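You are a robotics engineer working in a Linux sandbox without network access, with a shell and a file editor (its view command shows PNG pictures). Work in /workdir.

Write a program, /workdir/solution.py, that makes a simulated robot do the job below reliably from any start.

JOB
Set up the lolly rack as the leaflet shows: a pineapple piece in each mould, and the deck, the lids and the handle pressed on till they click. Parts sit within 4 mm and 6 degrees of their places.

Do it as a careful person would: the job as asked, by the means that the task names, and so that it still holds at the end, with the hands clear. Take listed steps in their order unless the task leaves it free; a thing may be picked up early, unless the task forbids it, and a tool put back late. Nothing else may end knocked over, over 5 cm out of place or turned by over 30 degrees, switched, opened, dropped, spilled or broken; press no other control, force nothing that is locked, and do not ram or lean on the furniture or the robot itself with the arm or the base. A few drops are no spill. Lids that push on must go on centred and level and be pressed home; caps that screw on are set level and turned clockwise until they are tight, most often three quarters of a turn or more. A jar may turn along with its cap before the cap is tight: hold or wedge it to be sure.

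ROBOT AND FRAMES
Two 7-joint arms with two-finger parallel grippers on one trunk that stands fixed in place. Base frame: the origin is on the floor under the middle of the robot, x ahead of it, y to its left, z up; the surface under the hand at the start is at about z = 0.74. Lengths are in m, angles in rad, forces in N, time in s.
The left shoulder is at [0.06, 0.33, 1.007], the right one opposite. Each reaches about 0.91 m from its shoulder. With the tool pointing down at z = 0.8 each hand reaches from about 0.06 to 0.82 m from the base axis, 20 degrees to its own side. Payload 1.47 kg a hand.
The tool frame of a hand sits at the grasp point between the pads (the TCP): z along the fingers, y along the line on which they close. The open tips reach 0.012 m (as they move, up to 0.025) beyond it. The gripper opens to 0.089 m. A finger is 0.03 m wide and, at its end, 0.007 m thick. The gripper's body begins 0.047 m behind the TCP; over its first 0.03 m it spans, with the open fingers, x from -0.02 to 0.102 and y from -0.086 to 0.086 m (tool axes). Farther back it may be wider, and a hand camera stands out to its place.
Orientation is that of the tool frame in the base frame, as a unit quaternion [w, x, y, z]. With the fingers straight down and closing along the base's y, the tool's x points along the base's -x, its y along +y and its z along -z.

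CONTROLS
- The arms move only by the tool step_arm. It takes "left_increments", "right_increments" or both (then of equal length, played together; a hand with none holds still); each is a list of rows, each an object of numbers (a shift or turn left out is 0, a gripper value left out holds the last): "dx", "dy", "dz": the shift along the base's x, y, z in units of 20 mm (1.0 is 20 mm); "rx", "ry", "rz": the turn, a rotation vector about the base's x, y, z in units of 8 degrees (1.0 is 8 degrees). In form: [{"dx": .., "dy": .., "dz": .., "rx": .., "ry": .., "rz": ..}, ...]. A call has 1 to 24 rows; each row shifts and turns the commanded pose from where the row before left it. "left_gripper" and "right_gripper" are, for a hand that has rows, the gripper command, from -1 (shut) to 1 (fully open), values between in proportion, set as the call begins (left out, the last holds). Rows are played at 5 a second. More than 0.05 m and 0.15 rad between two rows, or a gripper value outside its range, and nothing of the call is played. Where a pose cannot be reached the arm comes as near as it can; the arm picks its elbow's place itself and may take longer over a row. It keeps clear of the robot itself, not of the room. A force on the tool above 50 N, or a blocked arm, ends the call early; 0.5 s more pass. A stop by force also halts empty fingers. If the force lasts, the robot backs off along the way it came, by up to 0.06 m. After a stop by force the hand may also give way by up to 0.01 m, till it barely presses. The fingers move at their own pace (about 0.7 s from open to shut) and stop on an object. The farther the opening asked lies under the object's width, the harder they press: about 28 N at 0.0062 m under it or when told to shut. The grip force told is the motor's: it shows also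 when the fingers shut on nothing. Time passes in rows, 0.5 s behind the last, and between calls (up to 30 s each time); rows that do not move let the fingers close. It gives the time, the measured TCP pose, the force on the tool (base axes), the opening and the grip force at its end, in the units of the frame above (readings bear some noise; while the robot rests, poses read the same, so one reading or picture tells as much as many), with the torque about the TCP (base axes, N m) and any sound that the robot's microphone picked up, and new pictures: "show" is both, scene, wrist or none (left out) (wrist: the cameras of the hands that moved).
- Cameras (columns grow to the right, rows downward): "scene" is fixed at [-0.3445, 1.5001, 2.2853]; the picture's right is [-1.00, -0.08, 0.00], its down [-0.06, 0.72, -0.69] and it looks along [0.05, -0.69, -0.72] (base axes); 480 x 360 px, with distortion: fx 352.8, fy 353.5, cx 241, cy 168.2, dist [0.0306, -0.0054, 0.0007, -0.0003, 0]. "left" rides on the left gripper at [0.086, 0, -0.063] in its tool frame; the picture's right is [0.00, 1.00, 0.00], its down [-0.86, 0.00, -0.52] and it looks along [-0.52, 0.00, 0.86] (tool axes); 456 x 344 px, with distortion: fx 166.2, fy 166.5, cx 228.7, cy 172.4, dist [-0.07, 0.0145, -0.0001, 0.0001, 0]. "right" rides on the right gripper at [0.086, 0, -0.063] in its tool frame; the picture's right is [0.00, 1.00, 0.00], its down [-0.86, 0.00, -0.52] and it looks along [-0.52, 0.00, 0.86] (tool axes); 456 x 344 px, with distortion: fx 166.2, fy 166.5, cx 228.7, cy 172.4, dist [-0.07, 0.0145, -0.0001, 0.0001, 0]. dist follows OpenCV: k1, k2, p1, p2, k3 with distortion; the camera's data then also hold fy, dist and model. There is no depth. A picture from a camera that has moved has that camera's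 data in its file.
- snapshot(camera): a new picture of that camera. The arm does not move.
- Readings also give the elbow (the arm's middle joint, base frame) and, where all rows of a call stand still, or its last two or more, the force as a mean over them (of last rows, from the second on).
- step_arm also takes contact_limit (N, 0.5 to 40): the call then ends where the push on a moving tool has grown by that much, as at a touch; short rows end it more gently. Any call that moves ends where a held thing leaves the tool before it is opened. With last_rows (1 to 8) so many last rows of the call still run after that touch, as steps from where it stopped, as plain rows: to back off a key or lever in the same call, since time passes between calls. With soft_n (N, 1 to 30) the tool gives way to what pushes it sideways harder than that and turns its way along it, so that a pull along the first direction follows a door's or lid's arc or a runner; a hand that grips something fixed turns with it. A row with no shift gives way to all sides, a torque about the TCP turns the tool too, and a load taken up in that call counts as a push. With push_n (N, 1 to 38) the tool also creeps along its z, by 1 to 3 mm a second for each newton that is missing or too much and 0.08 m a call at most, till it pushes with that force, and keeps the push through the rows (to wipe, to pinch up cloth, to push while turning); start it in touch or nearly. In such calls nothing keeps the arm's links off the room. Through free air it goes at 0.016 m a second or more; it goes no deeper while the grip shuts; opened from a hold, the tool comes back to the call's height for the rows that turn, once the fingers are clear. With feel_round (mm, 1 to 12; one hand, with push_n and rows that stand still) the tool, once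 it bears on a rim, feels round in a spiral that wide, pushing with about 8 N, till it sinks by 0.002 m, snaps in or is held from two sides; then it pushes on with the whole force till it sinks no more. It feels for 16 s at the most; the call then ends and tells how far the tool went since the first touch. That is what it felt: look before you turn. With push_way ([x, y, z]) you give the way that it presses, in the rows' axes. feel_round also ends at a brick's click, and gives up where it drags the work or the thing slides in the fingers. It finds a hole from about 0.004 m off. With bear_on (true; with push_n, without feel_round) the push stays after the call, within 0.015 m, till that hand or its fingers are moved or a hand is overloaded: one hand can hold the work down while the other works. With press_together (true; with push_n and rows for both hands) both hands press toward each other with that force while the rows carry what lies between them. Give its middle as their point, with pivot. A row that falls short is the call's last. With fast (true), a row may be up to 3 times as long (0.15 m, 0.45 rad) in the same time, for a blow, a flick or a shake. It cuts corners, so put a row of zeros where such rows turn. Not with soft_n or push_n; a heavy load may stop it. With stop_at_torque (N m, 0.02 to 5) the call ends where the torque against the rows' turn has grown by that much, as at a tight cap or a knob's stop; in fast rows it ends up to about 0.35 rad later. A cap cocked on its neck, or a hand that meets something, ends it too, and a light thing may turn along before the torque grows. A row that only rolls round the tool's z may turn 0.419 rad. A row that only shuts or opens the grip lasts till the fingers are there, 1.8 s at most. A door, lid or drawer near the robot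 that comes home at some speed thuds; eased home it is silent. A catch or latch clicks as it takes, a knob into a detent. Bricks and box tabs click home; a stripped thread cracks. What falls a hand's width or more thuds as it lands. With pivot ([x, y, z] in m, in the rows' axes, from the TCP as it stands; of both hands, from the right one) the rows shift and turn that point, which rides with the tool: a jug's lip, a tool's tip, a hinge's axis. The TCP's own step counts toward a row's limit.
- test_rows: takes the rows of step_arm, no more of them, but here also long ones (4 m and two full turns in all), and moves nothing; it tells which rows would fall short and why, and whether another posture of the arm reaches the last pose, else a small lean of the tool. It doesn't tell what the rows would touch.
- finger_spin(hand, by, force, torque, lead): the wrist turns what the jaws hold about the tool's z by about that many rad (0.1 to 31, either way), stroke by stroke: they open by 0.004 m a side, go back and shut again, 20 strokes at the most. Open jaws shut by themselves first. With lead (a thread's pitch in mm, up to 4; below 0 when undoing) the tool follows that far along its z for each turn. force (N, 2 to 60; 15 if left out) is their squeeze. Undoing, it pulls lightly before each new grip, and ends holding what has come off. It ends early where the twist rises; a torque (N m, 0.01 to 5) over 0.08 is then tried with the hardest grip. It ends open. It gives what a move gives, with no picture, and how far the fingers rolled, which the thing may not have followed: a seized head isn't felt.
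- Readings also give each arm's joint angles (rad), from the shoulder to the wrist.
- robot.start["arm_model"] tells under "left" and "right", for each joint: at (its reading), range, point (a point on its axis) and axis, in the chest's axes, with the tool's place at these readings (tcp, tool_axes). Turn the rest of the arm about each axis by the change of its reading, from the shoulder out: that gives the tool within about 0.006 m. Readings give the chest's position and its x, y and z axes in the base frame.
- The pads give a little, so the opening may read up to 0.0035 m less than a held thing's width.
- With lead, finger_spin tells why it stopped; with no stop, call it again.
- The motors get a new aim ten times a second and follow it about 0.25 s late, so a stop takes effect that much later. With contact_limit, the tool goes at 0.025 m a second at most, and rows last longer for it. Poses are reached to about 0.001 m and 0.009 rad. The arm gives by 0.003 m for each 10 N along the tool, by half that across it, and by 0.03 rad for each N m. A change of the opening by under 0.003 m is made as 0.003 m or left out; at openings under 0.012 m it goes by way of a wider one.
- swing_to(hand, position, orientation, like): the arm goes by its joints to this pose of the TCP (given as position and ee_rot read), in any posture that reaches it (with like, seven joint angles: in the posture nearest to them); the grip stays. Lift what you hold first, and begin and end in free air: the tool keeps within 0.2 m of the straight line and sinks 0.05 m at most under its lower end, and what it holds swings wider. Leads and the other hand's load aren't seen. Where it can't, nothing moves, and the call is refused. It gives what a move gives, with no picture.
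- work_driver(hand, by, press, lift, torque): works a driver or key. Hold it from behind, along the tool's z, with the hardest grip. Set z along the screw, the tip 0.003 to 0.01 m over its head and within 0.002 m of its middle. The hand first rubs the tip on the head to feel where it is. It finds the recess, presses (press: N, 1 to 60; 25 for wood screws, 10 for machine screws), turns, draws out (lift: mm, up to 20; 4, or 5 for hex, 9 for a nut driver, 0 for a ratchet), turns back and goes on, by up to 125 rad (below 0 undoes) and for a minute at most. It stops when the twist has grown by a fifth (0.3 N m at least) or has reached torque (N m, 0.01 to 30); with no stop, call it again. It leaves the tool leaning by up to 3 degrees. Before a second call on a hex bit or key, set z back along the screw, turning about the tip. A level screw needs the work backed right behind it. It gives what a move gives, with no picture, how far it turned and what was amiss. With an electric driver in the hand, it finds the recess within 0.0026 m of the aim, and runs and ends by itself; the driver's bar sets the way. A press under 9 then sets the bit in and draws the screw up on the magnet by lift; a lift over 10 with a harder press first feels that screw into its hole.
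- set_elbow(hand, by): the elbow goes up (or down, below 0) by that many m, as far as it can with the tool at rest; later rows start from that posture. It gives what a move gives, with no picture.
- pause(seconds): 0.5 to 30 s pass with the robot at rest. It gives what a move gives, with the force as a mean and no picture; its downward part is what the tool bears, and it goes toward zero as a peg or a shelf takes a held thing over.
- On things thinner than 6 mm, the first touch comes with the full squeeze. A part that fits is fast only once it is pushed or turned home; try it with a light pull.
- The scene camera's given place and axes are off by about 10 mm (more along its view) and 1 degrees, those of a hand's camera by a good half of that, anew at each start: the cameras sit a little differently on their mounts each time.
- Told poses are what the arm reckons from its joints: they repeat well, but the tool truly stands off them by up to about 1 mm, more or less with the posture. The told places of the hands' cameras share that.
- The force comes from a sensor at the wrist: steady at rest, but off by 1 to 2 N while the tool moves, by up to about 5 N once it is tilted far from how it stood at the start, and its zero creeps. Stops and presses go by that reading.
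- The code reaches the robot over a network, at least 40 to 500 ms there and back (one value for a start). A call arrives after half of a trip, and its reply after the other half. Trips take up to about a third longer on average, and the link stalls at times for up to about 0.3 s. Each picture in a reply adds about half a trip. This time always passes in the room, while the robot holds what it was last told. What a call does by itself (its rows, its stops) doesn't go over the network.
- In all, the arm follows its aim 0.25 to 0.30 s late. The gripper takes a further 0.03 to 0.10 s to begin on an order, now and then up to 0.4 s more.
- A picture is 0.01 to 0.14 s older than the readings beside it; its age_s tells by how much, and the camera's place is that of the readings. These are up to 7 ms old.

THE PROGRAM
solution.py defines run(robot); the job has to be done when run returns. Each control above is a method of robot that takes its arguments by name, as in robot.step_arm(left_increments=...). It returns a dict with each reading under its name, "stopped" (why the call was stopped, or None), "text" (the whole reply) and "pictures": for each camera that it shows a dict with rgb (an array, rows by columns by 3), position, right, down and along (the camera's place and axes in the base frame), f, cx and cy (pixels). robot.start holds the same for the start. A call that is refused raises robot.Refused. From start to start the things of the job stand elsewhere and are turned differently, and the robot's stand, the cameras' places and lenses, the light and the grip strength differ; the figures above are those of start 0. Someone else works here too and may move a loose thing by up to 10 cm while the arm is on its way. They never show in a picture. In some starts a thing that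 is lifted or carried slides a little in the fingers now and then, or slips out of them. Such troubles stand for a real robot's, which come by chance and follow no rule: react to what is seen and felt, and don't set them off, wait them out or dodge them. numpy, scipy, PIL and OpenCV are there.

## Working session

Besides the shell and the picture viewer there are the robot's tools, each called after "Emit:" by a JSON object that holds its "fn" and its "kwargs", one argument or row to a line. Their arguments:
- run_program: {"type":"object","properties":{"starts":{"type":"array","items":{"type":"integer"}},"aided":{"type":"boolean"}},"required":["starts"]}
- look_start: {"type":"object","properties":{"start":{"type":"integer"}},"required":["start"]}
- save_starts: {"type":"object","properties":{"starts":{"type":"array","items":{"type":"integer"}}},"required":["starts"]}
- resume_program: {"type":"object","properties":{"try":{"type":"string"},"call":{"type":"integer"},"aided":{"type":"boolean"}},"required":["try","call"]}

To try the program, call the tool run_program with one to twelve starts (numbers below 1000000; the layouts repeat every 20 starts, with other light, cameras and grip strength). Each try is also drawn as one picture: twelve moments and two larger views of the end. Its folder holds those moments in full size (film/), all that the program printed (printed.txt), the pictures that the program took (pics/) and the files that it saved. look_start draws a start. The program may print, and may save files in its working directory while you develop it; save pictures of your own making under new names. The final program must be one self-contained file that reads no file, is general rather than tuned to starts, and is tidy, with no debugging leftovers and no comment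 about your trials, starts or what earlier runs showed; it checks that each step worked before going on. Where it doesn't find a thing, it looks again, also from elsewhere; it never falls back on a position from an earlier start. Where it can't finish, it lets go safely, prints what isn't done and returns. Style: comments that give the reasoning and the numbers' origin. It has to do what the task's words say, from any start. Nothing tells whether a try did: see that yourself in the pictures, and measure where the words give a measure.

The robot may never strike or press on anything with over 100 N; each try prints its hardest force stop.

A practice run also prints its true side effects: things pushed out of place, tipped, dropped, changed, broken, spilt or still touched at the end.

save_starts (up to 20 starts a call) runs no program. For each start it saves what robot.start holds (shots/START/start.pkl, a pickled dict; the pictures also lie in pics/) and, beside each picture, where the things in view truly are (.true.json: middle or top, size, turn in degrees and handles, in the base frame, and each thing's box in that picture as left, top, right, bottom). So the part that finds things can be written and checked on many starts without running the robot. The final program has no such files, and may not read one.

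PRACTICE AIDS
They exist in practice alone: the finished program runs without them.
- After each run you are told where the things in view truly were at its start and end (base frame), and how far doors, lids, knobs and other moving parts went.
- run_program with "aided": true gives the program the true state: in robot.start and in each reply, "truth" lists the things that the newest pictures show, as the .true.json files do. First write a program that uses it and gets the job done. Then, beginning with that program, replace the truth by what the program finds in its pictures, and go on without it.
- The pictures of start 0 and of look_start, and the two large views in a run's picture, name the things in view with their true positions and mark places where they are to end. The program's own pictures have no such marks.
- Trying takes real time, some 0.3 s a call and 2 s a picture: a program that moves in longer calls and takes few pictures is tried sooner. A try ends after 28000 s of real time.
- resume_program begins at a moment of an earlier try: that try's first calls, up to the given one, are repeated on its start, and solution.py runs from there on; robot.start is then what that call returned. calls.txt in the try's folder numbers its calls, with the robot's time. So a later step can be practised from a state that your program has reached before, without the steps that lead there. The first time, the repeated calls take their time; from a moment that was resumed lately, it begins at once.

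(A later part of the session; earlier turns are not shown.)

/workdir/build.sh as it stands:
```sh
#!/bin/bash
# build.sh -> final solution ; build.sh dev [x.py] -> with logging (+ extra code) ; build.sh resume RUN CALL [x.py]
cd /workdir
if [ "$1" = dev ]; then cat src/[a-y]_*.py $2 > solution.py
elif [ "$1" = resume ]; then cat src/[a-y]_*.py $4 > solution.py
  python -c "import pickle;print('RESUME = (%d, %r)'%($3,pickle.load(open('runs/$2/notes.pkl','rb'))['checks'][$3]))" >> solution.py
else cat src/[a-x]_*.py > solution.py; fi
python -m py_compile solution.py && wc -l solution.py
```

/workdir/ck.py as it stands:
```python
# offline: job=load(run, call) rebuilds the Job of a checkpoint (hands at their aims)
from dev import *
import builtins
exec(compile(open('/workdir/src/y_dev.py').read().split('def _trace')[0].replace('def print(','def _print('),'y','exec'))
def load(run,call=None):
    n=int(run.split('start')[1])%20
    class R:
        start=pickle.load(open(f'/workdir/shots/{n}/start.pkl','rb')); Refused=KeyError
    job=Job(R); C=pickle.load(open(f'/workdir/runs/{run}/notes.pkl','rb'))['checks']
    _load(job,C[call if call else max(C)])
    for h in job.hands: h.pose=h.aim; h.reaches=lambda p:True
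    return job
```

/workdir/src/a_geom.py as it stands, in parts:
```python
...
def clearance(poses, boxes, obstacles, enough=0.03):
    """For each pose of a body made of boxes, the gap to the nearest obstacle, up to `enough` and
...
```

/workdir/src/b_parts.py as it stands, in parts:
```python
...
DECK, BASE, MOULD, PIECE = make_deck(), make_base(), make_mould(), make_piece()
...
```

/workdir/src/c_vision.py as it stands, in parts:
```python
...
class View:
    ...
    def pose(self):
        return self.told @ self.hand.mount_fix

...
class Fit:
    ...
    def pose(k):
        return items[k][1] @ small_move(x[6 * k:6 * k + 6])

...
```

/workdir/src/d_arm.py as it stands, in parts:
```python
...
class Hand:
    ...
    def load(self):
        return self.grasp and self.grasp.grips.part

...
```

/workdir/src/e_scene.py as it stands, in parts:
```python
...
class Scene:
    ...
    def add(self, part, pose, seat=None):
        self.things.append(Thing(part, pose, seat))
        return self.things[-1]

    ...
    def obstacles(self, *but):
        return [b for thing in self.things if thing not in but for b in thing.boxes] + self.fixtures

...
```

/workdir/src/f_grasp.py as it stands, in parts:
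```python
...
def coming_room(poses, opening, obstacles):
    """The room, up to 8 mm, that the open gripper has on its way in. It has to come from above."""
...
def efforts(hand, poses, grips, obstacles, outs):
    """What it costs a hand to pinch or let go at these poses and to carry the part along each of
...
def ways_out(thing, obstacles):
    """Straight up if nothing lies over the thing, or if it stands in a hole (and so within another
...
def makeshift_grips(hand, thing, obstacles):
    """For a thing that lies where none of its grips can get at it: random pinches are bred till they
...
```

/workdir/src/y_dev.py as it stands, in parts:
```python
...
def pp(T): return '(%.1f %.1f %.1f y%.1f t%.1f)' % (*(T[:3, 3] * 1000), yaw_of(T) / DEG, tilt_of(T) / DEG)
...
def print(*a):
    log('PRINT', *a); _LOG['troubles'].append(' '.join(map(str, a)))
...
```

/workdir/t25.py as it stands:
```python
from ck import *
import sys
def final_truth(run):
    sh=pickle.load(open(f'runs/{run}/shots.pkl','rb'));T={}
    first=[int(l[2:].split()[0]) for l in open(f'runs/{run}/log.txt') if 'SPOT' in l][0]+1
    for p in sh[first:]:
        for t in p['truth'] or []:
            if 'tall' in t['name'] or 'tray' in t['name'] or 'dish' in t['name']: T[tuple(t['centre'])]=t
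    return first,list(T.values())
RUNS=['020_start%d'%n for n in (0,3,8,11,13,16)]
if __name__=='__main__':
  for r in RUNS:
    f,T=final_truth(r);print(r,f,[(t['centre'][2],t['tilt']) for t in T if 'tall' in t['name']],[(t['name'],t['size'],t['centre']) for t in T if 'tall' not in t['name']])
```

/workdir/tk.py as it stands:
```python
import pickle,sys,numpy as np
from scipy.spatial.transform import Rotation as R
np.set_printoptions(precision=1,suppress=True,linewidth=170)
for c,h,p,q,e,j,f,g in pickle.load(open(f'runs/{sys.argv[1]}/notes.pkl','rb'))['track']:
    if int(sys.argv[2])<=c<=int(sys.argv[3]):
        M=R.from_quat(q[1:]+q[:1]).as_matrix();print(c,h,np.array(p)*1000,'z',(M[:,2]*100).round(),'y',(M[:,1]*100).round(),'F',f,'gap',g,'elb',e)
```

```bash
cd /workdir && cat > t30.py <<'EOF'
from t25 import *
O=pickle.load(open('o26.pkl','rb'));R=[o for o in O if o[2] is not None and o[5]<4]
r='020_start11'
B=sorted([o for o in R if o[0]==r and o[4]==1],key=lambda o:-o[3][1])
job=load(r);job.things=[t for t in job.things if t.part is not MOULD];m=job.add(MOULD,B[0][2])
print([(t.part.name,pp(t.pose)) for t in job.things], pp(job.fixtures[0][0]), m.pose[:3,:3].round(2))
ob=job.obstacles(m)
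print(len(ways_out(m,ob)),clearance(m.pose,MOULD.boxes,job.fixtures))
for g in MOULD.grips:
    P=m.pose@g.poses
    r_=coming_room(P,g.opening,ob);r2=coming_room(P,g.opening,ob[:-1])
    print(g.kind,g.width,len(P),(r_>.001).sum(),(r2>.001).sum(),np.isfinite(efforts(job.left,P,g,ob,[Z*.1])).sum())
print(len(makeshift_grips(job.left,m,ob)))
EOF
python t30.py
```

```text
[('leaflet', '(666.0 193.0 740.0 y-88.0 t0.0)'), ('base', '(511.6 200.9 740.9 y-91.9 t0.1)'), ('holder', '(466.4 -99.9 741.2 y-89.6 t0.3)'), ('handle', '(591.0 -99.2 745.6 y-89.6 t0.1)'), ('lid', '(421.0 -18.1 801.0 y-89.2 t2.1)'), ('lid', '(510.7 -17.8 801.0 y-89.5 t0.9)'), ('lid', '(511.2 -99.8 800.9 y-89.7 t0.4)'), ('deck', '(511.7 200.9 796.9 y-91.9 t0.1)'), ('mould', '(650.7 367.2 763.0 y2.9 t90.4)')] (560.8 500.1 750.8 y-90.0 t0.0) [[ 0.8 -0.6  0.1]
 [ 0.  -0.  -1. ]
 [ 0.6  0.8 -0. ]]
1 [-0.]
final 0.032 26 0 0 0
final 0.054 26 0 0 0
weak 0.032 164 0 0 0
weak 0.054 168 0 0 0
1
```

```bash
cd /workdir
./build.sh dev; cat tr.sh lg.sh
```

```text
2138 solution.py
#!/bin/bash
# tr.sh NNN [starts] : list the troubles of a batch
n=$1; shift
for d in $( [ $# -gt 0 ] && for s in "$@"; do echo runs/${n}_start$s; done || ls -dv runs/${n}_start* ); do echo "== $d"; grep "PRINT" $d/log.txt | sed 's/\[v[0-9]* //; s/ [0-9]*s\] PRINT//; s/starting over: //' | cut -c1-150 | awk '{k=$0; sub(/^[^ ]* /,"",k); if(k==p){c++}else{if(c>1)printf(" x%d",c); if(NR>1)printf("\n"); printf("  %s",$0); c=1}; p=k} END{if(c>1)printf(" x%d",c); printf("\n")}'; done
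#!/bin/bash
# lg.sh RUN from to [width] : log lines between two call numbers
awk -v a=$2 -v b=$3 '{c=$2; sub(/^c/,"",c); if($1 ~ /^\[v/ && c+0>=a && c+0<=b) print}' runs/$1/log.txt | grep -v "'press'\]" | sed 's/ [0-9]*s\] */] /; s/ hand would fall short//; s/ (1 is at the shoulder)//; s/another posture of the arm reaches the last pose/alt/; s/row [0-9, ]* (row/(row/' | cut -c1-${4:-170}
```

Emit:
{"fn": "run_program", "kwargs": {
  "starts": [0,4,10,11,13,15,7,9,12,14,16,3]
}}

```text
start 0: the program ran to its end; ended at 1372 s after 753 calls; force stops 0; side effects: none; picture: runs/021_start0/film.png
truly, at the start (base frame, m): lolly rack base middle [0.547, 0.223, 0.772], turned -88.0 degrees; tall lolly mould middle [0.637, 0.594, 0.786], turned -90.0 degrees; pineapple piece middle [0.367, 0.257, 0.752], turned -89.0 degrees; tall lolly mould middle [0.637, 0.512, 0.786], turned -90.0 degrees; pineapple piece middle [0.367, 0.195, 0.752], turned 97.0 degrees; tall lolly mould middle [0.696, 0.548, 0.782], turned 56.0 degrees; pineapple piece middle [0.368, 0.14, 0.752], turned -98.0 degrees; tall lolly mould middle [0.577, 0.594, 0.786], turned -90.0 degrees; pineapple piece middle [0.409, 0.259, 0.752], turned 98.0 degrees; tall lolly mould middle [0.577, 0.512, 0.786], turned -90.0 degrees; pineapple piece middle [0.409, 0.195, 0.752], turned -91.0 degrees; tall lolly mould middle [0.577, 0.43, 0.786], turned -90.0 degrees; pineapple piece middle [0.41, 0.139, 0.752], turned 86.0 degrees; rack deck middle [0.479, 0.512, 0.754], turned -90.0 degrees; stick lid middle [0.57, -0.007, 0.792], turned -85.0 degrees; stick lid middle [0.537, -0.146, 0.763], turned -152.0 degrees
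truly, at the end (base frame, m): lolly rack base middle [0.546, 0.223, 0.772], turned -88.0 degrees; tall lolly mould middle [0.509, 0.221, 0.788], turned -88.0 degrees; tall lolly mould middle [0.512, 0.154, 0.788], turned -88.0 degrees; pineapple piece middle [0.58, 0.223, 0.758], turned -96.0 degrees; tall lolly mould middle [0.506, 0.288, 0.788], turned 92.0 degrees; pineapple piece middle [0.505, 0.294, 0.762], turned -52.0 degrees; tall lolly mould middle [0.578, 0.293, 0.788], turned -88.0 degrees; tall lolly mould middle [0.581, 0.224, 0.788], turned -88.0 degrees; pineapple piece middle [0.578, 0.299, 0.758], turned -93.0 degrees; tall lolly mould middle [0.584, 0.157, 0.788], turned -87.0 degrees; pineapple piece middle [0.507, 0.215, 0.762], turned 107.0 degrees; rack deck middle [0.546, 0.223, 0.806], turned -88.0 degrees; stick lid middle [0.578, 0.293, 0.824], turned -88.0 degrees; stick lid middle [0.512, 0.154, 0.824], turned 93.0 degrees; stick lid middle [0.506, 0.288, 0.824], turned 92.0 degrees; stick lid middle [0.581, 0.224, 0.824], turned -87.0 degrees
1371 s, 1 notes; last: The rack is set up.

start 4: the program ran to its end; ended at 1136 s after 661 calls; force stops 0; side effects: none; picture: runs/021_start4/film.png
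truly, at the start (base frame, m): lolly rack base middle [0.647, 0.127, 0.772], turned -90.0 degrees; tall lolly mould middle [0.738, 0.482, 0.786], turned -90.0 degrees; pineapple piece middle [0.472, 0.14, 0.752], turned -93.0 degrees; tall lolly mould middle [0.738, 0.4, 0.786], turned -90.0 degrees; pineapple piece middle [0.468, 0.077, 0.752], turned 93.0 degrees; tall lolly mould middle [0.88, 0.397, 0.782], turned 16.0 degrees; pineapple piece middle [0.465, 0.022, 0.752], turned -102.0 degrees; tall lolly mould middle [0.678, 0.482, 0.786], turned -90.0 degrees; pineapple piece middle [0.514, 0.138, 0.752], turned 94.0 degrees; tall lolly mould middle [0.678, 0.4, 0.786], turned -90.0 degrees; pineapple piece middle [0.51, 0.075, 0.752], turned -95.0 degrees; tall lolly mould middle [0.678, 0.318, 0.786], turned -90.0 degrees; pineapple piece middle [0.507, 0.019, 0.752], turned 82.0 degrees; rack deck middle [0.58, 0.4, 0.754], turned -90.0 degrees; stick lid middle [0.666, -0.112, 0.792], turned -89.0 degrees; stick lid middle [0.667, -0.194, 0.792], turned -89.0 degrees
truly, at the end (base frame, m): lolly rack base middle [0.645, 0.128, 0.772], turned -89.0 degrees; tall lolly mould middle [0.68, 0.197, 0.788], turned -89.0 degrees; tall lolly mould middle [0.682, 0.061, 0.788], turned -89.0 degrees; pineapple piece middle [0.679, 0.199, 0.762], turned 97.0 degrees; tall lolly mould middle [0.608, 0.196, 0.788], turned -89.0 degrees; tall lolly mould middle [0.609, 0.126, 0.788], turned -89.0 degrees; tall lolly mould middle [0.61, 0.058, 0.788], turned -89.0 degrees; tall lolly mould middle [0.681, 0.129, 0.788], turned -89.0 degrees; rack deck middle [0.645, 0.128, 0.806], turned -89.0 degrees; stick lid middle [0.609, 0.126, 0.824], turned -89.0 degrees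; stick lid middle [0.608, 0.196, 0.824], turned -88.0 degrees; stick lid middle [0.61, 0.058, 0.824], turned -89.0 degrees; stick lid middle [0.68, 0.197, 0.824], turned -89.0 degrees; stick lid middle [0.681, 0.129, 0.824], turned -90.0 degrees; stick lid middle [0.682, 0.061, 0.824], turned 91.0 degrees; carrying handle middle [0.645, 0.128, 0.851], turned -89.0 degrees
1136 s, 1 notes; last: The rack is set up.

start 10: the program ran to its end; ended at 1246 s after 769 calls; force stops 0; side effects: none; picture: runs/021_start10/film.png
truly, at the start (base frame, m): lolly rack base middle [0.658, 0.14, 0.772], turned -90.0 degrees; tall lolly mould middle [0.738, 0.532, 0.786], turned -90.0 degrees; pineapple piece middle [0.476, 0.196, 0.752], turned -82.0 degrees; tall lolly mould middle [0.738, 0.45, 0.786], turned -90.0 degrees; pineapple piece middle [0.485, 0.134, 0.752], turned 104.0 degrees; tall lolly mould middle [0.88, 0.443, 0.782], turned 76.0 degrees; pineapple piece middle [0.493, 0.08, 0.752], turned -91.0 degrees; tall lolly mould middle [0.678, 0.532, 0.786], turned -90.0 degrees; pineapple piece middle [0.518, 0.203, 0.752], turned 105.0 degrees; tall lolly mould middle [0.678, 0.45, 0.786], turned -90.0 degrees; pineapple piece middle [0.527, 0.14, 0.752], turned -83.0 degrees; tall lolly mould middle [0.808, 0.463, 0.782], turned -10.0 degrees; pineapple piece middle [0.535, 0.085, 0.752], turned 93.0 degrees; rack deck middle [0.58, 0.45, 0.754], turned -90.0 degrees; stick lid middle [0.67, -0.059, 0.792], turned -88.0 degrees; stick lid middle [0.626, -0.139, 0.774], turned -78.0 degrees
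truly, at the end (base frame, m): lolly rack base middle [0.657, 0.14, 0.772], turned -89.0 degrees; tall lolly mould middle [0.693, 0.209, 0.788], turned -90.0 degrees; tall lolly mould middle [0.621, 0.071, 0.788], turned -90.0 degrees; tall lolly mould middle [0.693, 0.073, 0.788], turned 90.0 degrees; tall lolly mould middle [0.621, 0.139, 0.788], turned -90.0 degrees; tall lolly mould middle [0.692, 0.141, 0.788], turned 91.0 degrees; pineapple piece middle [0.619, 0.212, 0.758], turned -85.0 degrees; tall lolly mould middle [0.621, 0.208, 0.788], turned -90.0 degrees; rack deck middle [0.657, 0.14, 0.806], turned -90.0 degrees; stick lid middle [0.621, 0.071, 0.824], turned -90.0 degrees; stick lid middle [0.693, 0.073, 0.824], turned 90.0 degrees; stick lid middle [0.621, 0.139, 0.824], turned 91.0 degrees; stick lid middle [0.621, 0.208, 0.824], turned -89.0 degrees; stick lid middle [0.693, 0.209, 0.824], turned 91.0 degrees; stick lid middle [0.692, 0.141, 0.824], turned -89.0 degrees; carrying handle middle [0.657, 0.14, 0.851], turned -89.0 degrees
1246 s, 2 notes; last: The rack is set up.

start 11: the program ran to its end; ended at 1159 s after 714 calls; force stops 0; side effects: none; picture: runs/021_start11/film.png
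truly, at the start (base frame, m): lolly rack base middle [0.512, 0.201, 0.772], turned -92.0 degrees; tall lolly mould middle [0.588, 0.582, 0.786], turned -90.0 degrees; pineapple piece middle [0.342, 0.263, 0.752], turned -88.0 degrees; tall lolly mould middle [0.588, 0.5, 0.786], turned -90.0 degrees; pineapple piece middle [0.344, 0.2, 0.752], turned 98.0 degrees; tall lolly mould middle [0.684, 0.509, 0.782], turned -112.0 degrees; pineapple piece middle [0.346, 0.145, 0.752], turned -97.0 degrees; tall lolly mould middle [0.528, 0.582, 0.786], turned -90.0 degrees; pineapple piece middle [0.384, 0.265, 0.752], turned 99.0 degrees; tall lolly mould middle [0.528, 0.5, 0.786], turned -90.0 degrees; pineapple piece middle [0.386, 0.202, 0.752], turned -89.0 degrees; tall lolly mould middle [0.528, 0.418, 0.786], turned -90.0 degrees; pineapple piece middle [0.388, 0.146, 0.752], turned 87.0 degrees; rack deck middle [0.43, 0.5, 0.754], turned -90.0 degrees; stick lid middle [0.51, -0.018, 0.792], turned -90.0 degrees; stick lid middle [0.51, -0.1, 0.792], turned -90.0 degrees
truly, at the end (base frame, m): lolly rack base middle [0.51, 0.201, 0.772], turned -92.0 degrees; tall lolly mould middle [0.476, 0.271, 0.788], turned -92.0 degrees; pineapple piece middle [0.544, 0.197, 0.758], turned 89.0 degrees; tall lolly mould middle [0.546, 0.2, 0.788], turned -92.0 degrees; tall lolly mould middle [0.474, 0.202, 0.788], turned -92.0 degrees; tall lolly mould middle [0.548, 0.268, 0.788], turned -92.0 degrees; tall lolly mould middle [0.544, 0.132, 0.788], turned -92.0 degrees; pineapple piece middle [0.474, 0.209, 0.758], turned -93.0 degrees; tall lolly mould middle [0.471, 0.134, 0.788], turned -92.0 degrees; rack deck middle [0.51, 0.201, 0.806], turned -92.0 degrees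; stick lid middle [0.548, 0.268, 0.824], turned -92.0 degrees; stick lid middle [0.476, 0.271, 0.824], turned -92.0 degrees; stick lid middle [0.471, 0.134, 0.824], turned 88.0 degrees; stick lid middle [0.546, 0.2, 0.824], turned -92.0 degrees; stick lid middle [0.544, 0.132, 0.824], turned -92.0 degrees; stick lid middle [0.474, 0.202, 0.824], turned -92.0 degrees
1159 s, 2 notes; last: The rack is set up.

start 13: the program ran to its end; ended at 1253 s after 681 calls; force stops 0; side effects: none; picture: runs/021_start13/film.png
truly, at the start (base frame, m): lolly rack base middle [0.512, 0.149, 0.772], turned -92.0 degrees; tall lolly mould middle [0.591, 0.535, 0.786], turned -90.0 degrees; pineapple piece middle [0.321, 0.239, 0.752], turned -85.0 degrees; tall lolly mould middle [0.59, 0.453, 0.786], turned -90.0 degrees; pineapple piece middle [0.327, 0.177, 0.752], turned 101.0 degrees; tall lolly mould middle [0.59, 0.371, 0.786], turned -90.0 degrees; pineapple piece middle [0.332, 0.122, 0.752], turned -94.0 degrees; tall lolly mould middle [0.531, 0.536, 0.786], turned -90.0 degrees; pineapple piece middle [0.363, 0.244, 0.752], turned 102.0 degrees; tall lolly mould middle [0.53, 0.454, 0.786], turned -90.0 degrees; pineapple piece middle [0.368, 0.18, 0.752], turned -86.0 degrees; tall lolly mould middle [0.685, 0.464, 0.782], turned -172.0 degrees; pineapple piece middle [0.373, 0.125, 0.752], turned 90.0 degrees; rack deck middle [0.432, 0.454, 0.754], turned -90.0 degrees; stick lid middle [0.522, -0.063, 0.792], turned -89.0 degrees; stick lid middle [0.314, -0.154, 0.761], turned 150.0 degrees
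truly, at the end (base frame, m): lolly rack base middle [0.511, 0.15, 0.772], turned -92.0 degrees; tall lolly mould middle [0.547, 0.149, 0.788], turned -92.0 degrees; tall lolly mould middle [0.543, 0.081, 0.788], turned -92.0 degrees; tall lolly mould middle [0.477, 0.218, 0.788], turned -92.0 degrees; pineapple piece middle [0.55, 0.222, 0.758], turned -78.0 degrees; tall lolly mould middle [0.471, 0.083, 0.788], turned -93.0 degrees; tall lolly mould middle [0.549, 0.216, 0.788], turned -92.0 degrees; tall lolly mould middle [0.474, 0.151, 0.788], turned -92.0 degrees; rack deck middle [0.511, 0.15, 0.806], turned -92.0 degrees; stick lid middle [0.549, 0.216, 0.824], turned -92.0 degrees; stick lid middle [0.477, 0.218, 0.824], turned -92.0 degrees; stick lid middle [0.474, 0.151, 0.824], turned -92.0 degrees; stick lid middle [0.543, 0.081, 0.824], turned -92.0 degrees; stick lid middle [0.547, 0.149, 0.824], turned -92.0 degrees; stick lid middle [0.471, 0.083, 0.824], turned 87.0 degrees; carrying handle middle [0.511, 0.15, 0.851], turned -92.0 degrees
1252 s, 1 notes; last: The rack is set up.

start 15: the program ran to its end; ended at 1170 s after 697 calls; force stops 0; side effects: none; picture: runs/021_start15/film.png
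truly, at the start (base frame, m): lolly rack base middle [0.559, 0.1, 0.772], turned -97.0 degrees; tall lolly mould middle [0.638, 0.482, 0.786], turned -90.0 degrees; pineapple piece middle [0.381, 0.134, 0.752], turned -87.0 degrees; tall lolly mould middle [0.638, 0.4, 0.786], turned -90.0 degrees; pineapple piece middle [0.384, 0.071, 0.752], turned 99.0 degrees; tall lolly mould middle [0.703, 0.426, 0.782], turned -130.0 degrees; pineapple piece middle [0.386, 0.016, 0.752], turned -96.0 degrees; tall lolly mould middle [0.578, 0.482, 0.786], turned -90.0 degrees; pineapple piece middle [0.423, 0.136, 0.752], turned 100.0 degrees; tall lolly mould middle [0.578, 0.4, 0.786], turned -90.0 degrees; pineapple piece middle [0.426, 0.073, 0.752], turned -89.0 degrees; tall lolly mould middle [0.578, 0.318, 0.786], turned -90.0 degrees; pineapple piece middle [0.428, 0.017, 0.752], turned 88.0 degrees; rack deck middle [0.48, 0.4, 0.754], turned -90.0 degrees; stick lid middle [0.568, -0.135, 0.792], turned -88.0 degrees; stick lid middle [0.571, -0.217, 0.792], turned -88.0 degrees
truly, at the end (base frame, m): lolly rack base middle [0.557, 0.099, 0.772], turned -97.0 degrees; tall lolly mould middle [0.513, 0.036, 0.788], turned -97.0 degrees; pineapple piece middle [0.601, 0.157, 0.762], turned 106.0 degrees; tall lolly mould middle [0.602, 0.163, 0.788], turned -97.0 degrees; tall lolly mould middle [0.521, 0.103, 0.788], turned -97.0 degrees; tall lolly mould middle [0.531, 0.171, 0.788], turned -97.0 degrees; tall lolly mould middle [0.593, 0.095, 0.788], turned -97.0 degrees; tall lolly mould middle [0.585, 0.027, 0.788], turned -97.0 degrees; pineapple piece middle [0.53, 0.172, 0.758], turned 65.0 degrees; rack deck middle [0.557, 0.099, 0.806], turned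 -97.0 degrees; stick lid middle [0.593, 0.095, 0.824], turned -97.0 degrees; stick lid middle [0.521, 0.103, 0.824], turned 83.0 degrees; stick lid middle [0.513, 0.036, 0.824], turned -97.0 degrees; stick lid middle [0.602, 0.163, 0.824], turned -97.0 degrees; stick lid middle [0.585, 0.027, 0.824], turned 82.0 degrees; stick lid middle [0.531, 0.171, 0.824], turned -97.0 degrees
1169 s, 4 notes; last: The rack is set up.

start 7: the program ran to its end; ended at 1711 s after 827 calls; force stops 0; side effects: none; picture: runs/021_start7/film.png
truly, at the start (base frame, m): lolly rack base middle [0.551, 0.2, 0.772], turned -88.0 degrees; tall lolly mould middle [0.638, 0.582, 0.786], turned -90.0 degrees; pineapple piece middle [0.381, 0.266, 0.752], turned -90.0 degrees; tall lolly mould middle [0.638, 0.5, 0.786], turned -90.0 degrees; pineapple piece middle [0.381, 0.203, 0.752], turned 96.0 degrees; tall lolly mould middle [0.776, 0.47, 0.782], turned -119.0 degrees; pineapple piece middle [0.381, 0.148, 0.752], turned -99.0 degrees; tall lolly mould middle [0.578, 0.582, 0.786], turned -90.0 degrees; pineapple piece middle [0.423, 0.267, 0.752], turned 97.0 degrees; tall lolly mould middle [0.578, 0.5, 0.786], turned -90.0 degrees; pineapple piece middle [0.423, 0.203, 0.752], turned -91.0 degrees; tall lolly mould middle [0.578, 0.418, 0.786], turned -90.0 degrees; pineapple piece middle [0.423, 0.147, 0.752], turned 85.0 degrees; rack deck middle [0.48, 0.5, 0.754], turned -90.0 degrees; stick lid middle [0.568, -0.003, 0.792], turned -90.0 degrees; stick lid middle [0.521, -0.155, 0.765], turned -152.0 degrees
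truly, at the end (base frame, m): lolly rack base middle [0.55, 0.2, 0.772], turned -88.0 degrees; tall lolly mould middle [0.583, 0.269, 0.788], turned -88.0 degrees; tall lolly mould middle [0.513, 0.198, 0.788], turned -88.0 degrees; tall lolly mould middle [0.516, 0.131, 0.788], turned -88.0 degrees; tall lolly mould middle [0.51, 0.266, 0.788], turned -88.0 degrees; tall lolly mould middle [0.588, 0.133, 0.788], turned -88.0 degrees; pineapple piece middle [0.581, 0.263, 0.762], turned 114.0 degrees; tall lolly mould middle [0.585, 0.202, 0.788], turned -88.0 degrees; rack deck middle [0.55, 0.2, 0.806], turned -88.0 degrees; stick lid middle [0.583, 0.269, 0.824], turned -88.0 degrees; stick lid middle [0.516, 0.131, 0.824], turned 92.0 degrees; stick lid middle [0.513, 0.198, 0.824], turned 92.0 degrees; stick lid middle [0.585, 0.202, 0.824], turned -88.0 degrees; stick lid middle [0.588, 0.133, 0.824], turned 93.0 degrees; stick lid middle [0.51, 0.266, 0.824], turned 92.0 degrees; carrying handle middle [0.55, 0.2, 0.851], turned -88.0 degrees
1710 s, 20 notes; last: The rack is set up.

start 9: the program ran to its end; ended at 1454 s after 773 calls; force stops 0; side effects: none; picture: runs/021_start9/film.png
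truly, at the start (base frame, m): lolly rack base middle [0.606, 0.212, 0.772], turned -89.0 degrees; tall lolly mould middle [0.688, 0.582, 0.786], turned -90.0 degrees; pineapple piece middle [0.444, 0.261, 0.752], turned -92.0 degrees; tall lolly mould middle [0.688, 0.5, 0.786], turned -90.0 degrees; pineapple piece middle [0.442, 0.198, 0.752], turned 94.0 degrees; tall lolly mould middle [0.784, 0.511, 0.782], turned 90.0 degrees; pineapple piece middle [0.44, 0.143, 0.752], turned -101.0 degrees; tall lolly mould middle [0.628, 0.582, 0.786], turned -90.0 degrees; pineapple piece middle [0.486, 0.26, 0.752], turned 95.0 degrees; tall lolly mould middle [0.628, 0.5, 0.786], turned -90.0 degrees; pineapple piece middle [0.484, 0.197, 0.752], turned -93.0 degrees; tall lolly mould middle [0.844, 0.552, 0.782], turned 119.0 degrees; pineapple piece middle [0.482, 0.141, 0.752], turned 83.0 degrees; rack deck middle [0.53, 0.5, 0.754], turned -90.0 degrees; stick lid middle [0.621, -0.042, 0.792], turned -85.0 degrees; stick lid middle [0.579, -0.146, 0.759], turned 33.0 degrees
truly, at the end (base frame, m): lolly rack base middle [0.605, 0.212, 0.772], turned -89.0 degrees; tall lolly mould middle [0.569, 0.143, 0.788], turned -89.0 degrees; tall lolly mould middle [0.568, 0.212, 0.788], turned -89.0 degrees; tall lolly mould middle [0.641, 0.145, 0.788], turned 91.0 degrees; tall lolly mould middle [0.568, 0.28, 0.788], turned -89.0 degrees; pineapple piece middle [0.641, 0.278, 0.758], turned 81.0 degrees; tall lolly mould middle [0.641, 0.213, 0.788], turned -89.0 degrees; tall lolly mould middle [0.64, 0.281, 0.788], turned 91.0 degrees; pineapple piece middle [0.567, 0.274, 0.758], turned 86.0 degrees; rack deck middle [0.605, 0.212, 0.806], turned -89.0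 degrees; stick lid middle [0.64, 0.281, 0.824], turned -89.0 degrees; stick lid middle [0.641, 0.145, 0.824], turned 91.0 degrees; stick lid middle [0.569, 0.143, 0.824], turned 91.0 degrees; stick lid middle [0.641, 0.213, 0.824], turned -89.0 degrees; stick lid middle [0.568, 0.212, 0.824], turned 91.0 degrees; stick lid middle [0.568, 0.28, 0.824], turned 91.0 degrees
1453 s, 2 notes; last: The rack is set up.

start 12: the program ran to its end; ended at 1129 s after 702 calls; force stops 0; side effects: none; picture: runs/021_start12/film.png
truly, at the start (base frame, m): lolly rack base middle [0.543, 0.253, 0.772], turned -100.0 degrees; tall lolly mould middle [0.638, 0.632, 0.786], turned -90.0 degrees; pineapple piece middle [0.368, 0.329, 0.752], turned -92.0 degrees; tall lolly mould middle [0.638, 0.55, 0.786], turned -90.0 degrees; pineapple piece middle [0.367, 0.267, 0.752], turned 95.0 degrees; tall lolly mould middle [0.638, 0.468, 0.786], turned -90.0 degrees; pineapple piece middle [0.365, 0.212, 0.752], turned -101.0 degrees; tall lolly mould middle [0.578, 0.632, 0.786], turned -90.0 degrees; pineapple piece middle [0.41, 0.329, 0.752], turned 96.0 degrees; tall lolly mould middle [0.578, 0.55, 0.786], turned -90.0 degrees; pineapple piece middle [0.409, 0.265, 0.752], turned -93.0 degrees; tall lolly mould middle [0.794, 0.666, 0.782], turned 73.0 degrees; pineapple piece middle [0.407, 0.21, 0.752], turned 84.0 degrees; rack deck middle [0.48, 0.55, 0.754], turned -90.0 degrees; stick lid middle [0.571, 0.038, 0.792], turned -92.0 degrees; stick lid middle [0.568, -0.044, 0.792], turned -92.0 degrees
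truly, at the end (base frame, m): lolly rack base middle [0.541, 0.253, 0.772], turned -100.0 degrees; tall lolly mould middle [0.505, 0.259, 0.788], turned -100.0 degrees; pineapple piece middle [0.587, 0.317, 0.758], turned 69.0 degrees; tall lolly mould middle [0.517, 0.326, 0.788], turned -100.0 degrees; tall lolly mould middle [0.493, 0.192, 0.788], turned -100.0 degrees; tall lolly mould middle [0.576, 0.247, 0.788], turned -100.0 degrees; tall lolly mould middle [0.588, 0.313, 0.788], turned -100.0 degrees; tall lolly mould middle [0.564, 0.18, 0.788], turned 80.0 degrees; pineapple piece middle [0.518, 0.32, 0.758], turned 83.0 degrees; rack deck middle [0.541, 0.253, 0.806], turned -100.0 degrees; stick lid middle [0.517, 0.326, 0.824], turned -100.0 degrees; stick lid middle [0.588, 0.313, 0.824], turned -100.0 degrees; stick lid middle [0.493, 0.192, 0.824], turned -100.0 degrees; stick lid middle [0.564, 0.18, 0.824], turned -100.0 degrees; stick lid middle [0.576, 0.247, 0.824], turned -100.0 degrees; stick lid middle [0.505, 0.259, 0.824], turned -100.0 degrees
1128 s, 1 notes; last: The rack is set up.

start 14: the program ran to its end; ended at 1517 s after 881 calls; force stops 0; side effects: none; picture: runs/021_start14/film.png
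truly, at the start (base frame, m): lolly rack base middle [0.636, 0.217, 0.772], turned -91.0 degrees; tall lolly mould middle [0.738, 0.582, 0.786], turned -90.0 degrees; pineapple piece middle [0.471, 0.255, 0.752], turned -88.0 degrees; tall lolly mould middle [0.738, 0.5, 0.786], turned -90.0 degrees; pineapple piece middle [0.473, 0.193, 0.752], turned 98.0 degrees; tall lolly mould middle [0.738, 0.418, 0.786], turned -90.0 degrees; pineapple piece middle [0.476, 0.138, 0.752], turned -97.0 degrees; tall lolly mould middle [0.678, 0.582, 0.786], turned -90.0 degrees; pineapple piece middle [0.513, 0.258, 0.752], turned 99.0 degrees; tall lolly mould middle [0.678, 0.5, 0.786], turned -90.0 degrees; pineapple piece middle [0.515, 0.194, 0.752], turned -89.0 degrees; tall lolly mould middle [0.899, 0.521, 0.782], turned -82.0 degrees; pineapple piece middle [0.518, 0.139, 0.752], turned 87.0 degrees; rack deck middle [0.58, 0.5, 0.754], turned -90.0 degrees; stick lid middle [0.676, 0.007, 0.792], turned -89.0 degrees; stick lid middle [0.767, -0.06, 0.764], turned -59.0 degrees
truly, at the end (base frame, m): lolly rack base middle [0.635, 0.217, 0.772], turned -91.0 degrees; tall lolly mould middle [0.67, 0.149, 0.788], turned -90.0 degrees; tall lolly mould middle [0.6, 0.285, 0.788], turned -91.0 degrees; tall lolly mould middle [0.599, 0.15, 0.788], turned -91.0 degrees; tall lolly mould middle [0.6, 0.217, 0.788], turned -91.0 degrees; tall lolly mould middle [0.671, 0.217, 0.788], turned -91.0 degrees; pineapple piece middle [0.67, 0.292, 0.758], turned -85.0 degrees; tall lolly mould middle [0.671, 0.285, 0.788], turned -91.0 degrees; rack deck middle [0.635, 0.217, 0.806], turned -91.0 degrees; stick lid middle [0.671, 0.217, 0.824], turned -91.0 degrees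; stick lid middle [0.67, 0.149, 0.824], turned 89.0 degrees; stick lid middle [0.6, 0.217, 0.824], turned -90.0 degrees; stick lid middle [0.6, 0.285, 0.824], turned -90.0 degrees; stick lid middle [0.671, 0.285, 0.824], turned 90.0 degrees; stick lid middle [0.599, 0.15, 0.824], turned -91.0 degrees; carrying handle middle [0.635, 0.217, 0.851], turned 89.0 degrees
1517 s, 5 notes; last: The rack is set up.

start 16: the program ran to its end; ended at 1358 s after 757 calls; force stops 0; side effects: none; picture: runs/021_start16/film.png
truly, at the start (base frame, m): lolly rack base middle [0.576, 0.14, 0.772], turned -91.0 degrees; tall lolly mould middle [0.688, 0.532, 0.786], turned -90.0 degrees; pineapple piece middle [0.401, 0.23, 0.752], turned -89.0 degrees; tall lolly mould middle [0.688, 0.45, 0.786], turned -90.0 degrees; pineapple piece middle [0.402, 0.167, 0.752], turned 97.0 degrees; tall lolly mould middle [0.688, 0.368, 0.786], turned -90.0 degrees; pineapple piece middle [0.402, 0.112, 0.752], turned -98.0 degrees; tall lolly mould middle [0.628, 0.532, 0.786], turned -90.0 degrees; pineapple piece middle [0.443, 0.232, 0.752], turned 98.0 degrees; tall lolly mould middle [0.628, 0.45, 0.786], turned -90.0 degrees; pineapple piece middle [0.444, 0.168, 0.752], turned -91.0 degrees; tall lolly mould middle [0.786, 0.534, 0.782], turned -80.0 degrees; pineapple piece middle [0.444, 0.112, 0.752], turned 86.0 degrees; rack deck middle [0.53, 0.45, 0.754], turned -90.0 degrees; stick lid middle [0.61, -0.068, 0.792], turned -90.0 degrees; stick lid middle [0.61, -0.15, 0.792], turned -90.0 degrees
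truly, at the end (base frame, m): lolly rack base middle [0.574, 0.14, 0.772], turned -91.0 degrees; tall lolly mould middle [0.539, 0.209, 0.788], turned -91.0 degrees; pineapple piece middle [0.612, 0.207, 0.762], turned 119.0 degrees; tall lolly mould middle [0.538, 0.14, 0.788], turned -91.0 degrees; tall lolly mould middle [0.61, 0.139, 0.788], turned -91.0 degrees; pineapple piece middle [0.539, 0.216, 0.762], turned 115.0 degrees; tall lolly mould middle [0.536, 0.072, 0.788], turned -91.0 degrees; tall lolly mould middle [0.608, 0.072, 0.788], turned -91.0 degrees; tall lolly mould middle [0.612, 0.208, 0.788], turned -91.0 degrees; rack deck middle [0.574, 0.14, 0.806], turned -91.0 degrees; stick lid middle [0.538, 0.14, 0.824], turned -91.0 degrees; stick lid middle [0.536, 0.072, 0.824], turned -91.0 degrees; stick lid middle [0.539, 0.209, 0.824], turned -91.0 degrees; stick lid middle [0.612, 0.208, 0.824], turned -91.0 degrees; stick lid middle [0.61, 0.139, 0.824], turned -91.0 degrees; stick lid middle [0.608, 0.072, 0.824], turned -91.0 degrees
1357 s, 2 notes; last: The rack is set up.

start 3: the program ran to its end; ended at 1199 s after 732 calls; force stops 0; side effects: none; picture: runs/021_start3/film.png
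truly, at the start (base frame, m): lolly rack base middle [0.546, 0.034, 0.772], turned -92.0 degrees; tall lolly mould middle [0.638, 0.432, 0.786], turned -90.0 degrees; pineapple piece middle [0.383, 0.089, 0.752], turned -101.0 degrees; tall lolly mould middle [0.638, 0.35, 0.786], turned -90.0 degrees; pineapple piece middle [0.371, 0.028, 0.752], turned 85.0 degrees; tall lolly mould middle [0.701, 0.311, 0.782], turned 102.0 degrees; pineapple piece middle [0.36, -0.026, 0.752], turned -110.0 degrees; tall lolly mould middle [0.578, 0.432, 0.786], turned -90.0 degrees; pineapple piece middle [0.424, 0.082, 0.752], turned 86.0 degrees; tall lolly mould middle [0.578, 0.35, 0.786], turned -90.0 degrees; pineapple piece middle [0.412, 0.02, 0.752], turned -103.0 degrees; tall lolly mould middle [0.578, 0.268, 0.786], turned -90.0 degrees; pineapple piece middle [0.401, -0.035, 0.752], turned 74.0 degrees; rack deck middle [0.48, 0.35, 0.754], turned -90.0 degrees; stick lid middle [0.56, -0.168, 0.792], turned -90.0 degrees; stick lid middle [0.385, -0.397, 0.761], turned -107.0 degrees
truly, at the end (base frame, m): lolly rack base middle [0.545, 0.035, 0.772], turned -92.0 degrees; tall lolly mould middle [0.581, 0.034, 0.788], turned -91.0 degrees; tall lolly mould middle [0.583, 0.102, 0.788], turned -92.0 degrees; pineapple piece middle [0.581, 0.1, 0.758], turned 92.0 degrees; tall lolly mould middle [0.509, 0.035, 0.788], turned -92.0 degrees; pineapple piece middle [0.512, 0.111, 0.758], turned -95.0 degrees; tall lolly mould middle [0.579, -0.035, 0.788], turned -92.0 degrees; tall lolly mould middle [0.511, 0.104, 0.788], turned -92.0 degrees; rack deck middle [0.545, 0.035, 0.806], turned -92.0 degrees; stick lid middle [0.579, -0.035, 0.824], turned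 -92.0 degrees; stick lid middle [0.581, 0.034, 0.824], turned -91.0 degrees; stick lid middle [0.511, 0.104, 0.824], turned 89.0 degrees; stick lid middle [0.509, 0.035, 0.824], turned -92.0 degrees; stick lid middle [0.507, -0.033, 0.824], turned -92.0 degrees; stick lid middle [0.583, 0.102, 0.824], turned -91.0 degrees; carrying handle middle [0.545, 0.035, 0.851], turned -92.0 degrees
1198 s, 2 notes; last: The rack is set up.
```

```bash
cd /workdir
mkdir -p src_bak7 && cp src/*.py src_bak7/ && ./tr.sh 021
```

```text
== runs/021_start0
  c753 The rack is set up.
== runs/021_start3
  c701 the handle caught on an edge
  c732 The rack is set up.
== runs/021_start4
  c661 The rack is set up.
== runs/021_start7
  c639 the lid slipped from the right hand
  c640 looking on elsewhere: the right camera cannot be brought to look at [ 0.52 -0.31  0.76]
  c640 looking on elsewhere: the right camera cannot be brought to look at [ 0.33 -0.31  0.76]
  c640 looking on elsewhere: the right camera cannot be brought to look at [ 0.52 -0.12  0.76]
  c640 looking on elsewhere: the right camera cannot be brought to look at [ 0.52 -0.5   0.76]
  c640 looking on elsewhere: the right camera cannot be brought to look at [ 0.39 -0.17  0.76]
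  c640 looking on elsewhere: the right camera cannot be brought to look at [ 0.48 -0.08  0.76]
  c640 looking on elsewhere: the right camera cannot be brought to look at [ 0.39 -0.44  0.76]
  c640 looking on elsewhere: the right camera cannot be brought to look at [ 0.71 -0.31  0.76]
  c640 looking on elsewhere: the right camera cannot be brought to look at [ 0.65 -0.17  0.76]
  c640 looking on elsewhere: the right camera cannot be brought to look at [ 0.65 -0.44  0.76]
  c640 looking on elsewhere: the right camera cannot be brought to look at [ 0.33 -0.08  0.76]
  c640 looking on elsewhere: the right hand finds no free way
  c640 looking on elsewhere: the right camera cannot be brought to look at [ 0.48 -0.27  0.76]
  c640 looking on elsewhere: the right hand finds no free way
  c640 looking on elsewhere: the right camera cannot be brought to look at [ 0.35 -0.22  0.76]
  c640 looking on elsewhere: the right camera cannot be brought to look at [ 0.67 -0.08  0.76]
  c640 looking on elsewhere: the right hand finds no free way
  c640 looking on elsewhere: the right camera cannot be brought to look at [ 0.62 -0.22  0.76]
  c827 The rack is set up.
== runs/021_start9
  c347 the left hand did not get hold of the pineapple piece
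  c773 The rack is set up.
== runs/021_start10
  c738 the handle caught on an edge
  c769 The rack is set up.
== runs/021_start11
  c308 the left hand did not get there: stopped in row 4 (left hand): the force on the tool changed by as much as was asked; the commanded pose now lies
  c714 The rack is set up.
== runs/021_start12
  c702 The rack is set up.
== runs/021_start13
  c681 The rack is set up.
== runs/021_start14
  c116 the deck slipped from the left hand x2
  c321 the left hand did not get there: stopped in row 13 (left hand): the force on the tool changed by as much as was asked; the commanded pose now lie
  c564 the lid caught on an edge
  c881 The rack is set up.
== runs/021_start15
  c470 the lid caught on an edge x2
  c670 the handle caught on an edge
  c697 The rack is set up.
== runs/021_start16
  c727 the handle caught on an edge
  c757 The rack is set up.
```

View /workdir/runs/021_start7/film.png

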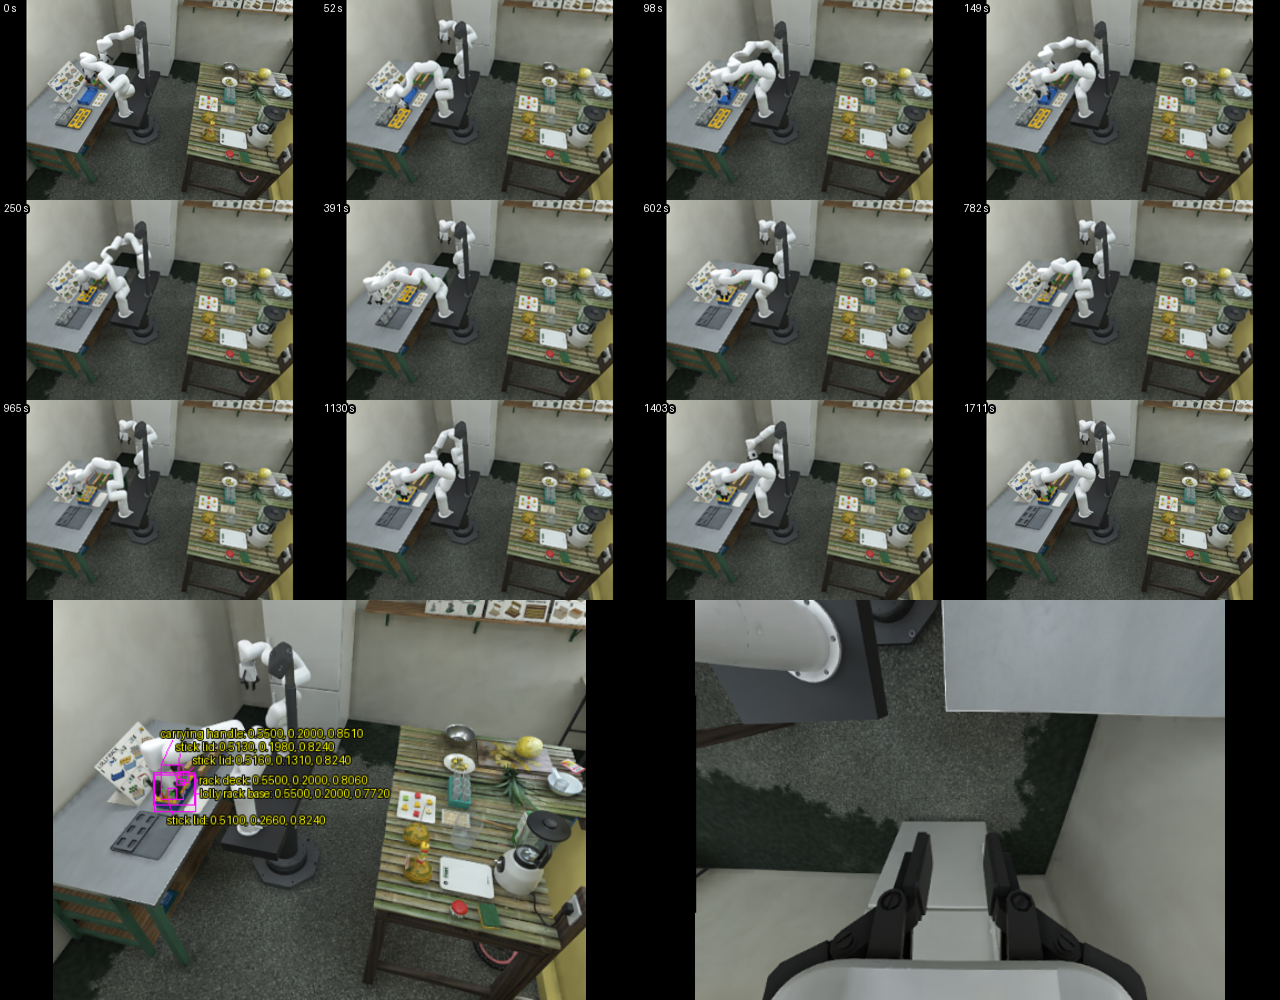

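```bash
cd /workdir && ./lg.sh 021_start7 612 668 200 | grep -v "looking on" | cut -c1-190 | head -60; python tk.py 021_start7 632 646
```

```text
[v115 c614] fit#116 check_rack deck (550.7 200.8 796.6 y-88.0 t0.1) [-0.7, -0.4, -0.0, -0.0, 0.0, -0.1] 1.00 18
[v115 c617] probe (513.7 266.5 833.2 y91.9 t0.2) lag [1.0, -0.5, -0.2, -0.1, 0.2, -0.2] stop
[v115 c617] press (514.0 267.9 864.6 y-88.1 t178.3) part at (513.7 266.5 833.2 y91.9 t0.2) idle [ 0.1   0.1  -0.6  -0.02  0.    0.  ]
[v115 c622] let_go (511.6 267.3 832.1 y91.9 t0.8)
[v116 c625] fit#117 sits lid (511.6 266.8 831.2 y91.9 t0.2) [0.1, 1.1, -0.2, -0.2, 0.0, -0.1] 1.00 53
[v116 c625] advance lid open 2 known 2  CHECKPOINT 625
[v116 c625] take right (604.8 -192.9 762.4 y-45.1 t93.3) weak g7 w79 cost 1.9 tilt 12 out [ 0.  0. 65.]
[v117 c631] fit#118 confirm lid (605.0 -192.2 761.6 y-44.7 t94.8) [-0.4, 0.7, 0.7, -1.4, -0.4, 0.5] 0.85 77
[v117 c635] ['take', 'pinch'] right [597.4, -197.4, 772.5] F [1.4, 0.5, 4.6] [-0.02, 0.1, 0.02] gap 0.0776 25.8  
[v117 c636] advance lid open 2 known 1  CHECKPOINT 636
[v117 c636] hand_over right
[v117 c636] set_aside right lid
[v117 c639] ['hand_over', 'lay_down'] right [512.3, -310.7, 767.1] F [0.6, 0.1, 2.3] [-0.06, 0.15, 0.0] gap 0.0549 25.8 stopped in row 14 (right hand): the held 
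[v117 c639] PRINT starting over: the lid slipped from the right hand
[v117 c639] advance lid open 2 known 1  CHECKPOINT 639
[v117 c640] take right (524.1 -161.8 762.1 y27.8 t111.9) weak g7 w63 cost 2.3 tilt 8 out [ 0.  0. 65.]
[v118 c644] fit#119 confirm lid (524.4 -161.5 762.2 y27.6 t111.1) [0.4, 0.1, -0.2, -0.9, -0.1, 0.4] 0.90 56
[v118 c647] ['take', 'pinch'] right [516.5, -151.0, 784.8] F [0.2, 0.8, 1.6] [0.01, 0.18, 0.02] gap 0.0613 26.2  
[v118 c648] advance lid open 2 known 0  CHECKPOINT 648
[v118 c648] hand_over right
[v118 c648] set_aside right lid
[v118 c651] ['hand_over', 'lay_down'] right [514.3, -316.8, 795.0] F [1.0, 0.6, 2.0] [0.03, 0.16, 0.01] gap 0.0613 26.7 stopped in row 8 (right hand): the force 
[v118 c651] let_go (521.6 -328.0 772.6 y27.7 t112.0)
[v118 c653] advance lid open 2 known 0  CHECKPOINT 653
[v122 c667] fit#120 spot_in_holder handle (647.9 -85.8 745.4 y-90.0 t0.2) [0.3, 0.7, 0.1, -0.1, 0.2, 0.4] 1.00 18
632 right [ 594.3 -198.1  790.6] z [ 20.  -3. -98.] y [-36. -93.  -5.] F [1.0, 0.5, 1.3] gap 0.0879 elb [0.1862, -0.1651, 1.22]
633 right [ 592.8 -197.2  790.5] z [ 20.  -3. -98.] y [-36. -93.  -5.] F [0.9, 0.3, 1.1] gap 0.0879 elb [0.1848, -0.1652, 1.2202]
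634 right [ 597.3 -197.5  770.9] z [ 20.  -3. -98.] y [-36. -93.  -5.] F [0.6, 0.3, 1.4] gap 0.0879 elb [0.196, -0.159, 1.209]
635 right [ 597.4 -197.4  772.5] z [ 20.  -3. -98.] y [-36. -93.  -5.] F [1.4, 0.5, 4.6] gap 0.0776 elb [0.1959, -0.1591, 1.2101]
636 right [ 596.7 -197.5  834.6] z [ 19.  -3. -98.] y [-36. -93.  -4.] F [0.9, 0.4, 1.0] gap 0.0773 elb [0.17, -0.174, 1.2349]
638 right [ 511.8 -311.1  810.8] z [ 22.  -3. -97.] y [-37. -93.  -6.] F [0.9, 0.4, 1.0] gap 0.0773 elb [0.148, -0.381, 1.287]
639 right [ 512.3 -310.7  767.1] z [ 22.  -3. -97.] y [-36. -93.  -6.] F [0.6, 0.1, 2.3] gap 0.0549 elb [0.184, -0.399, 1.2691]
640 right [ 512.3 -310.7  767.1] z [ 22.  -3. -97.] y [-37. -93.  -6.] F [0.7, 0.2, 1.4] gap 0.0888 elb [0.184, -0.399, 1.2691]
641 right [ 512.3 -310.7  767.1] z [ 22.  -3. -97.] y [-37. -93.  -6.] F [0.6, 0.2, 1.3] gap 0.072 elb [0.184, -0.399, 1.2691]
643 right [ 509.6 -150.6  834.1] z [ 14.  -1. -99.] y [  -4. -100.    0.] F [1.0, 0.3, 1.0] gap 0.072 elb [0.1178, -0.2062, 1.271]
645 right [ 513.7 -150.4  803.7] z [ 16.  -2. -99.] y [  -4. -100.    1.] F [0.7, 0.2, 1.1] gap 0.072 elb [0.1311, -0.1859, 1.2579]
646 right [ 516.4 -150.   783.7] z [ 16.  -2. -99.] y [  -4. -100.    1.] F [0.8, 0.1, 1.0] gap 0.072 elb [0.143, -0.1781, 1.2491]
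```

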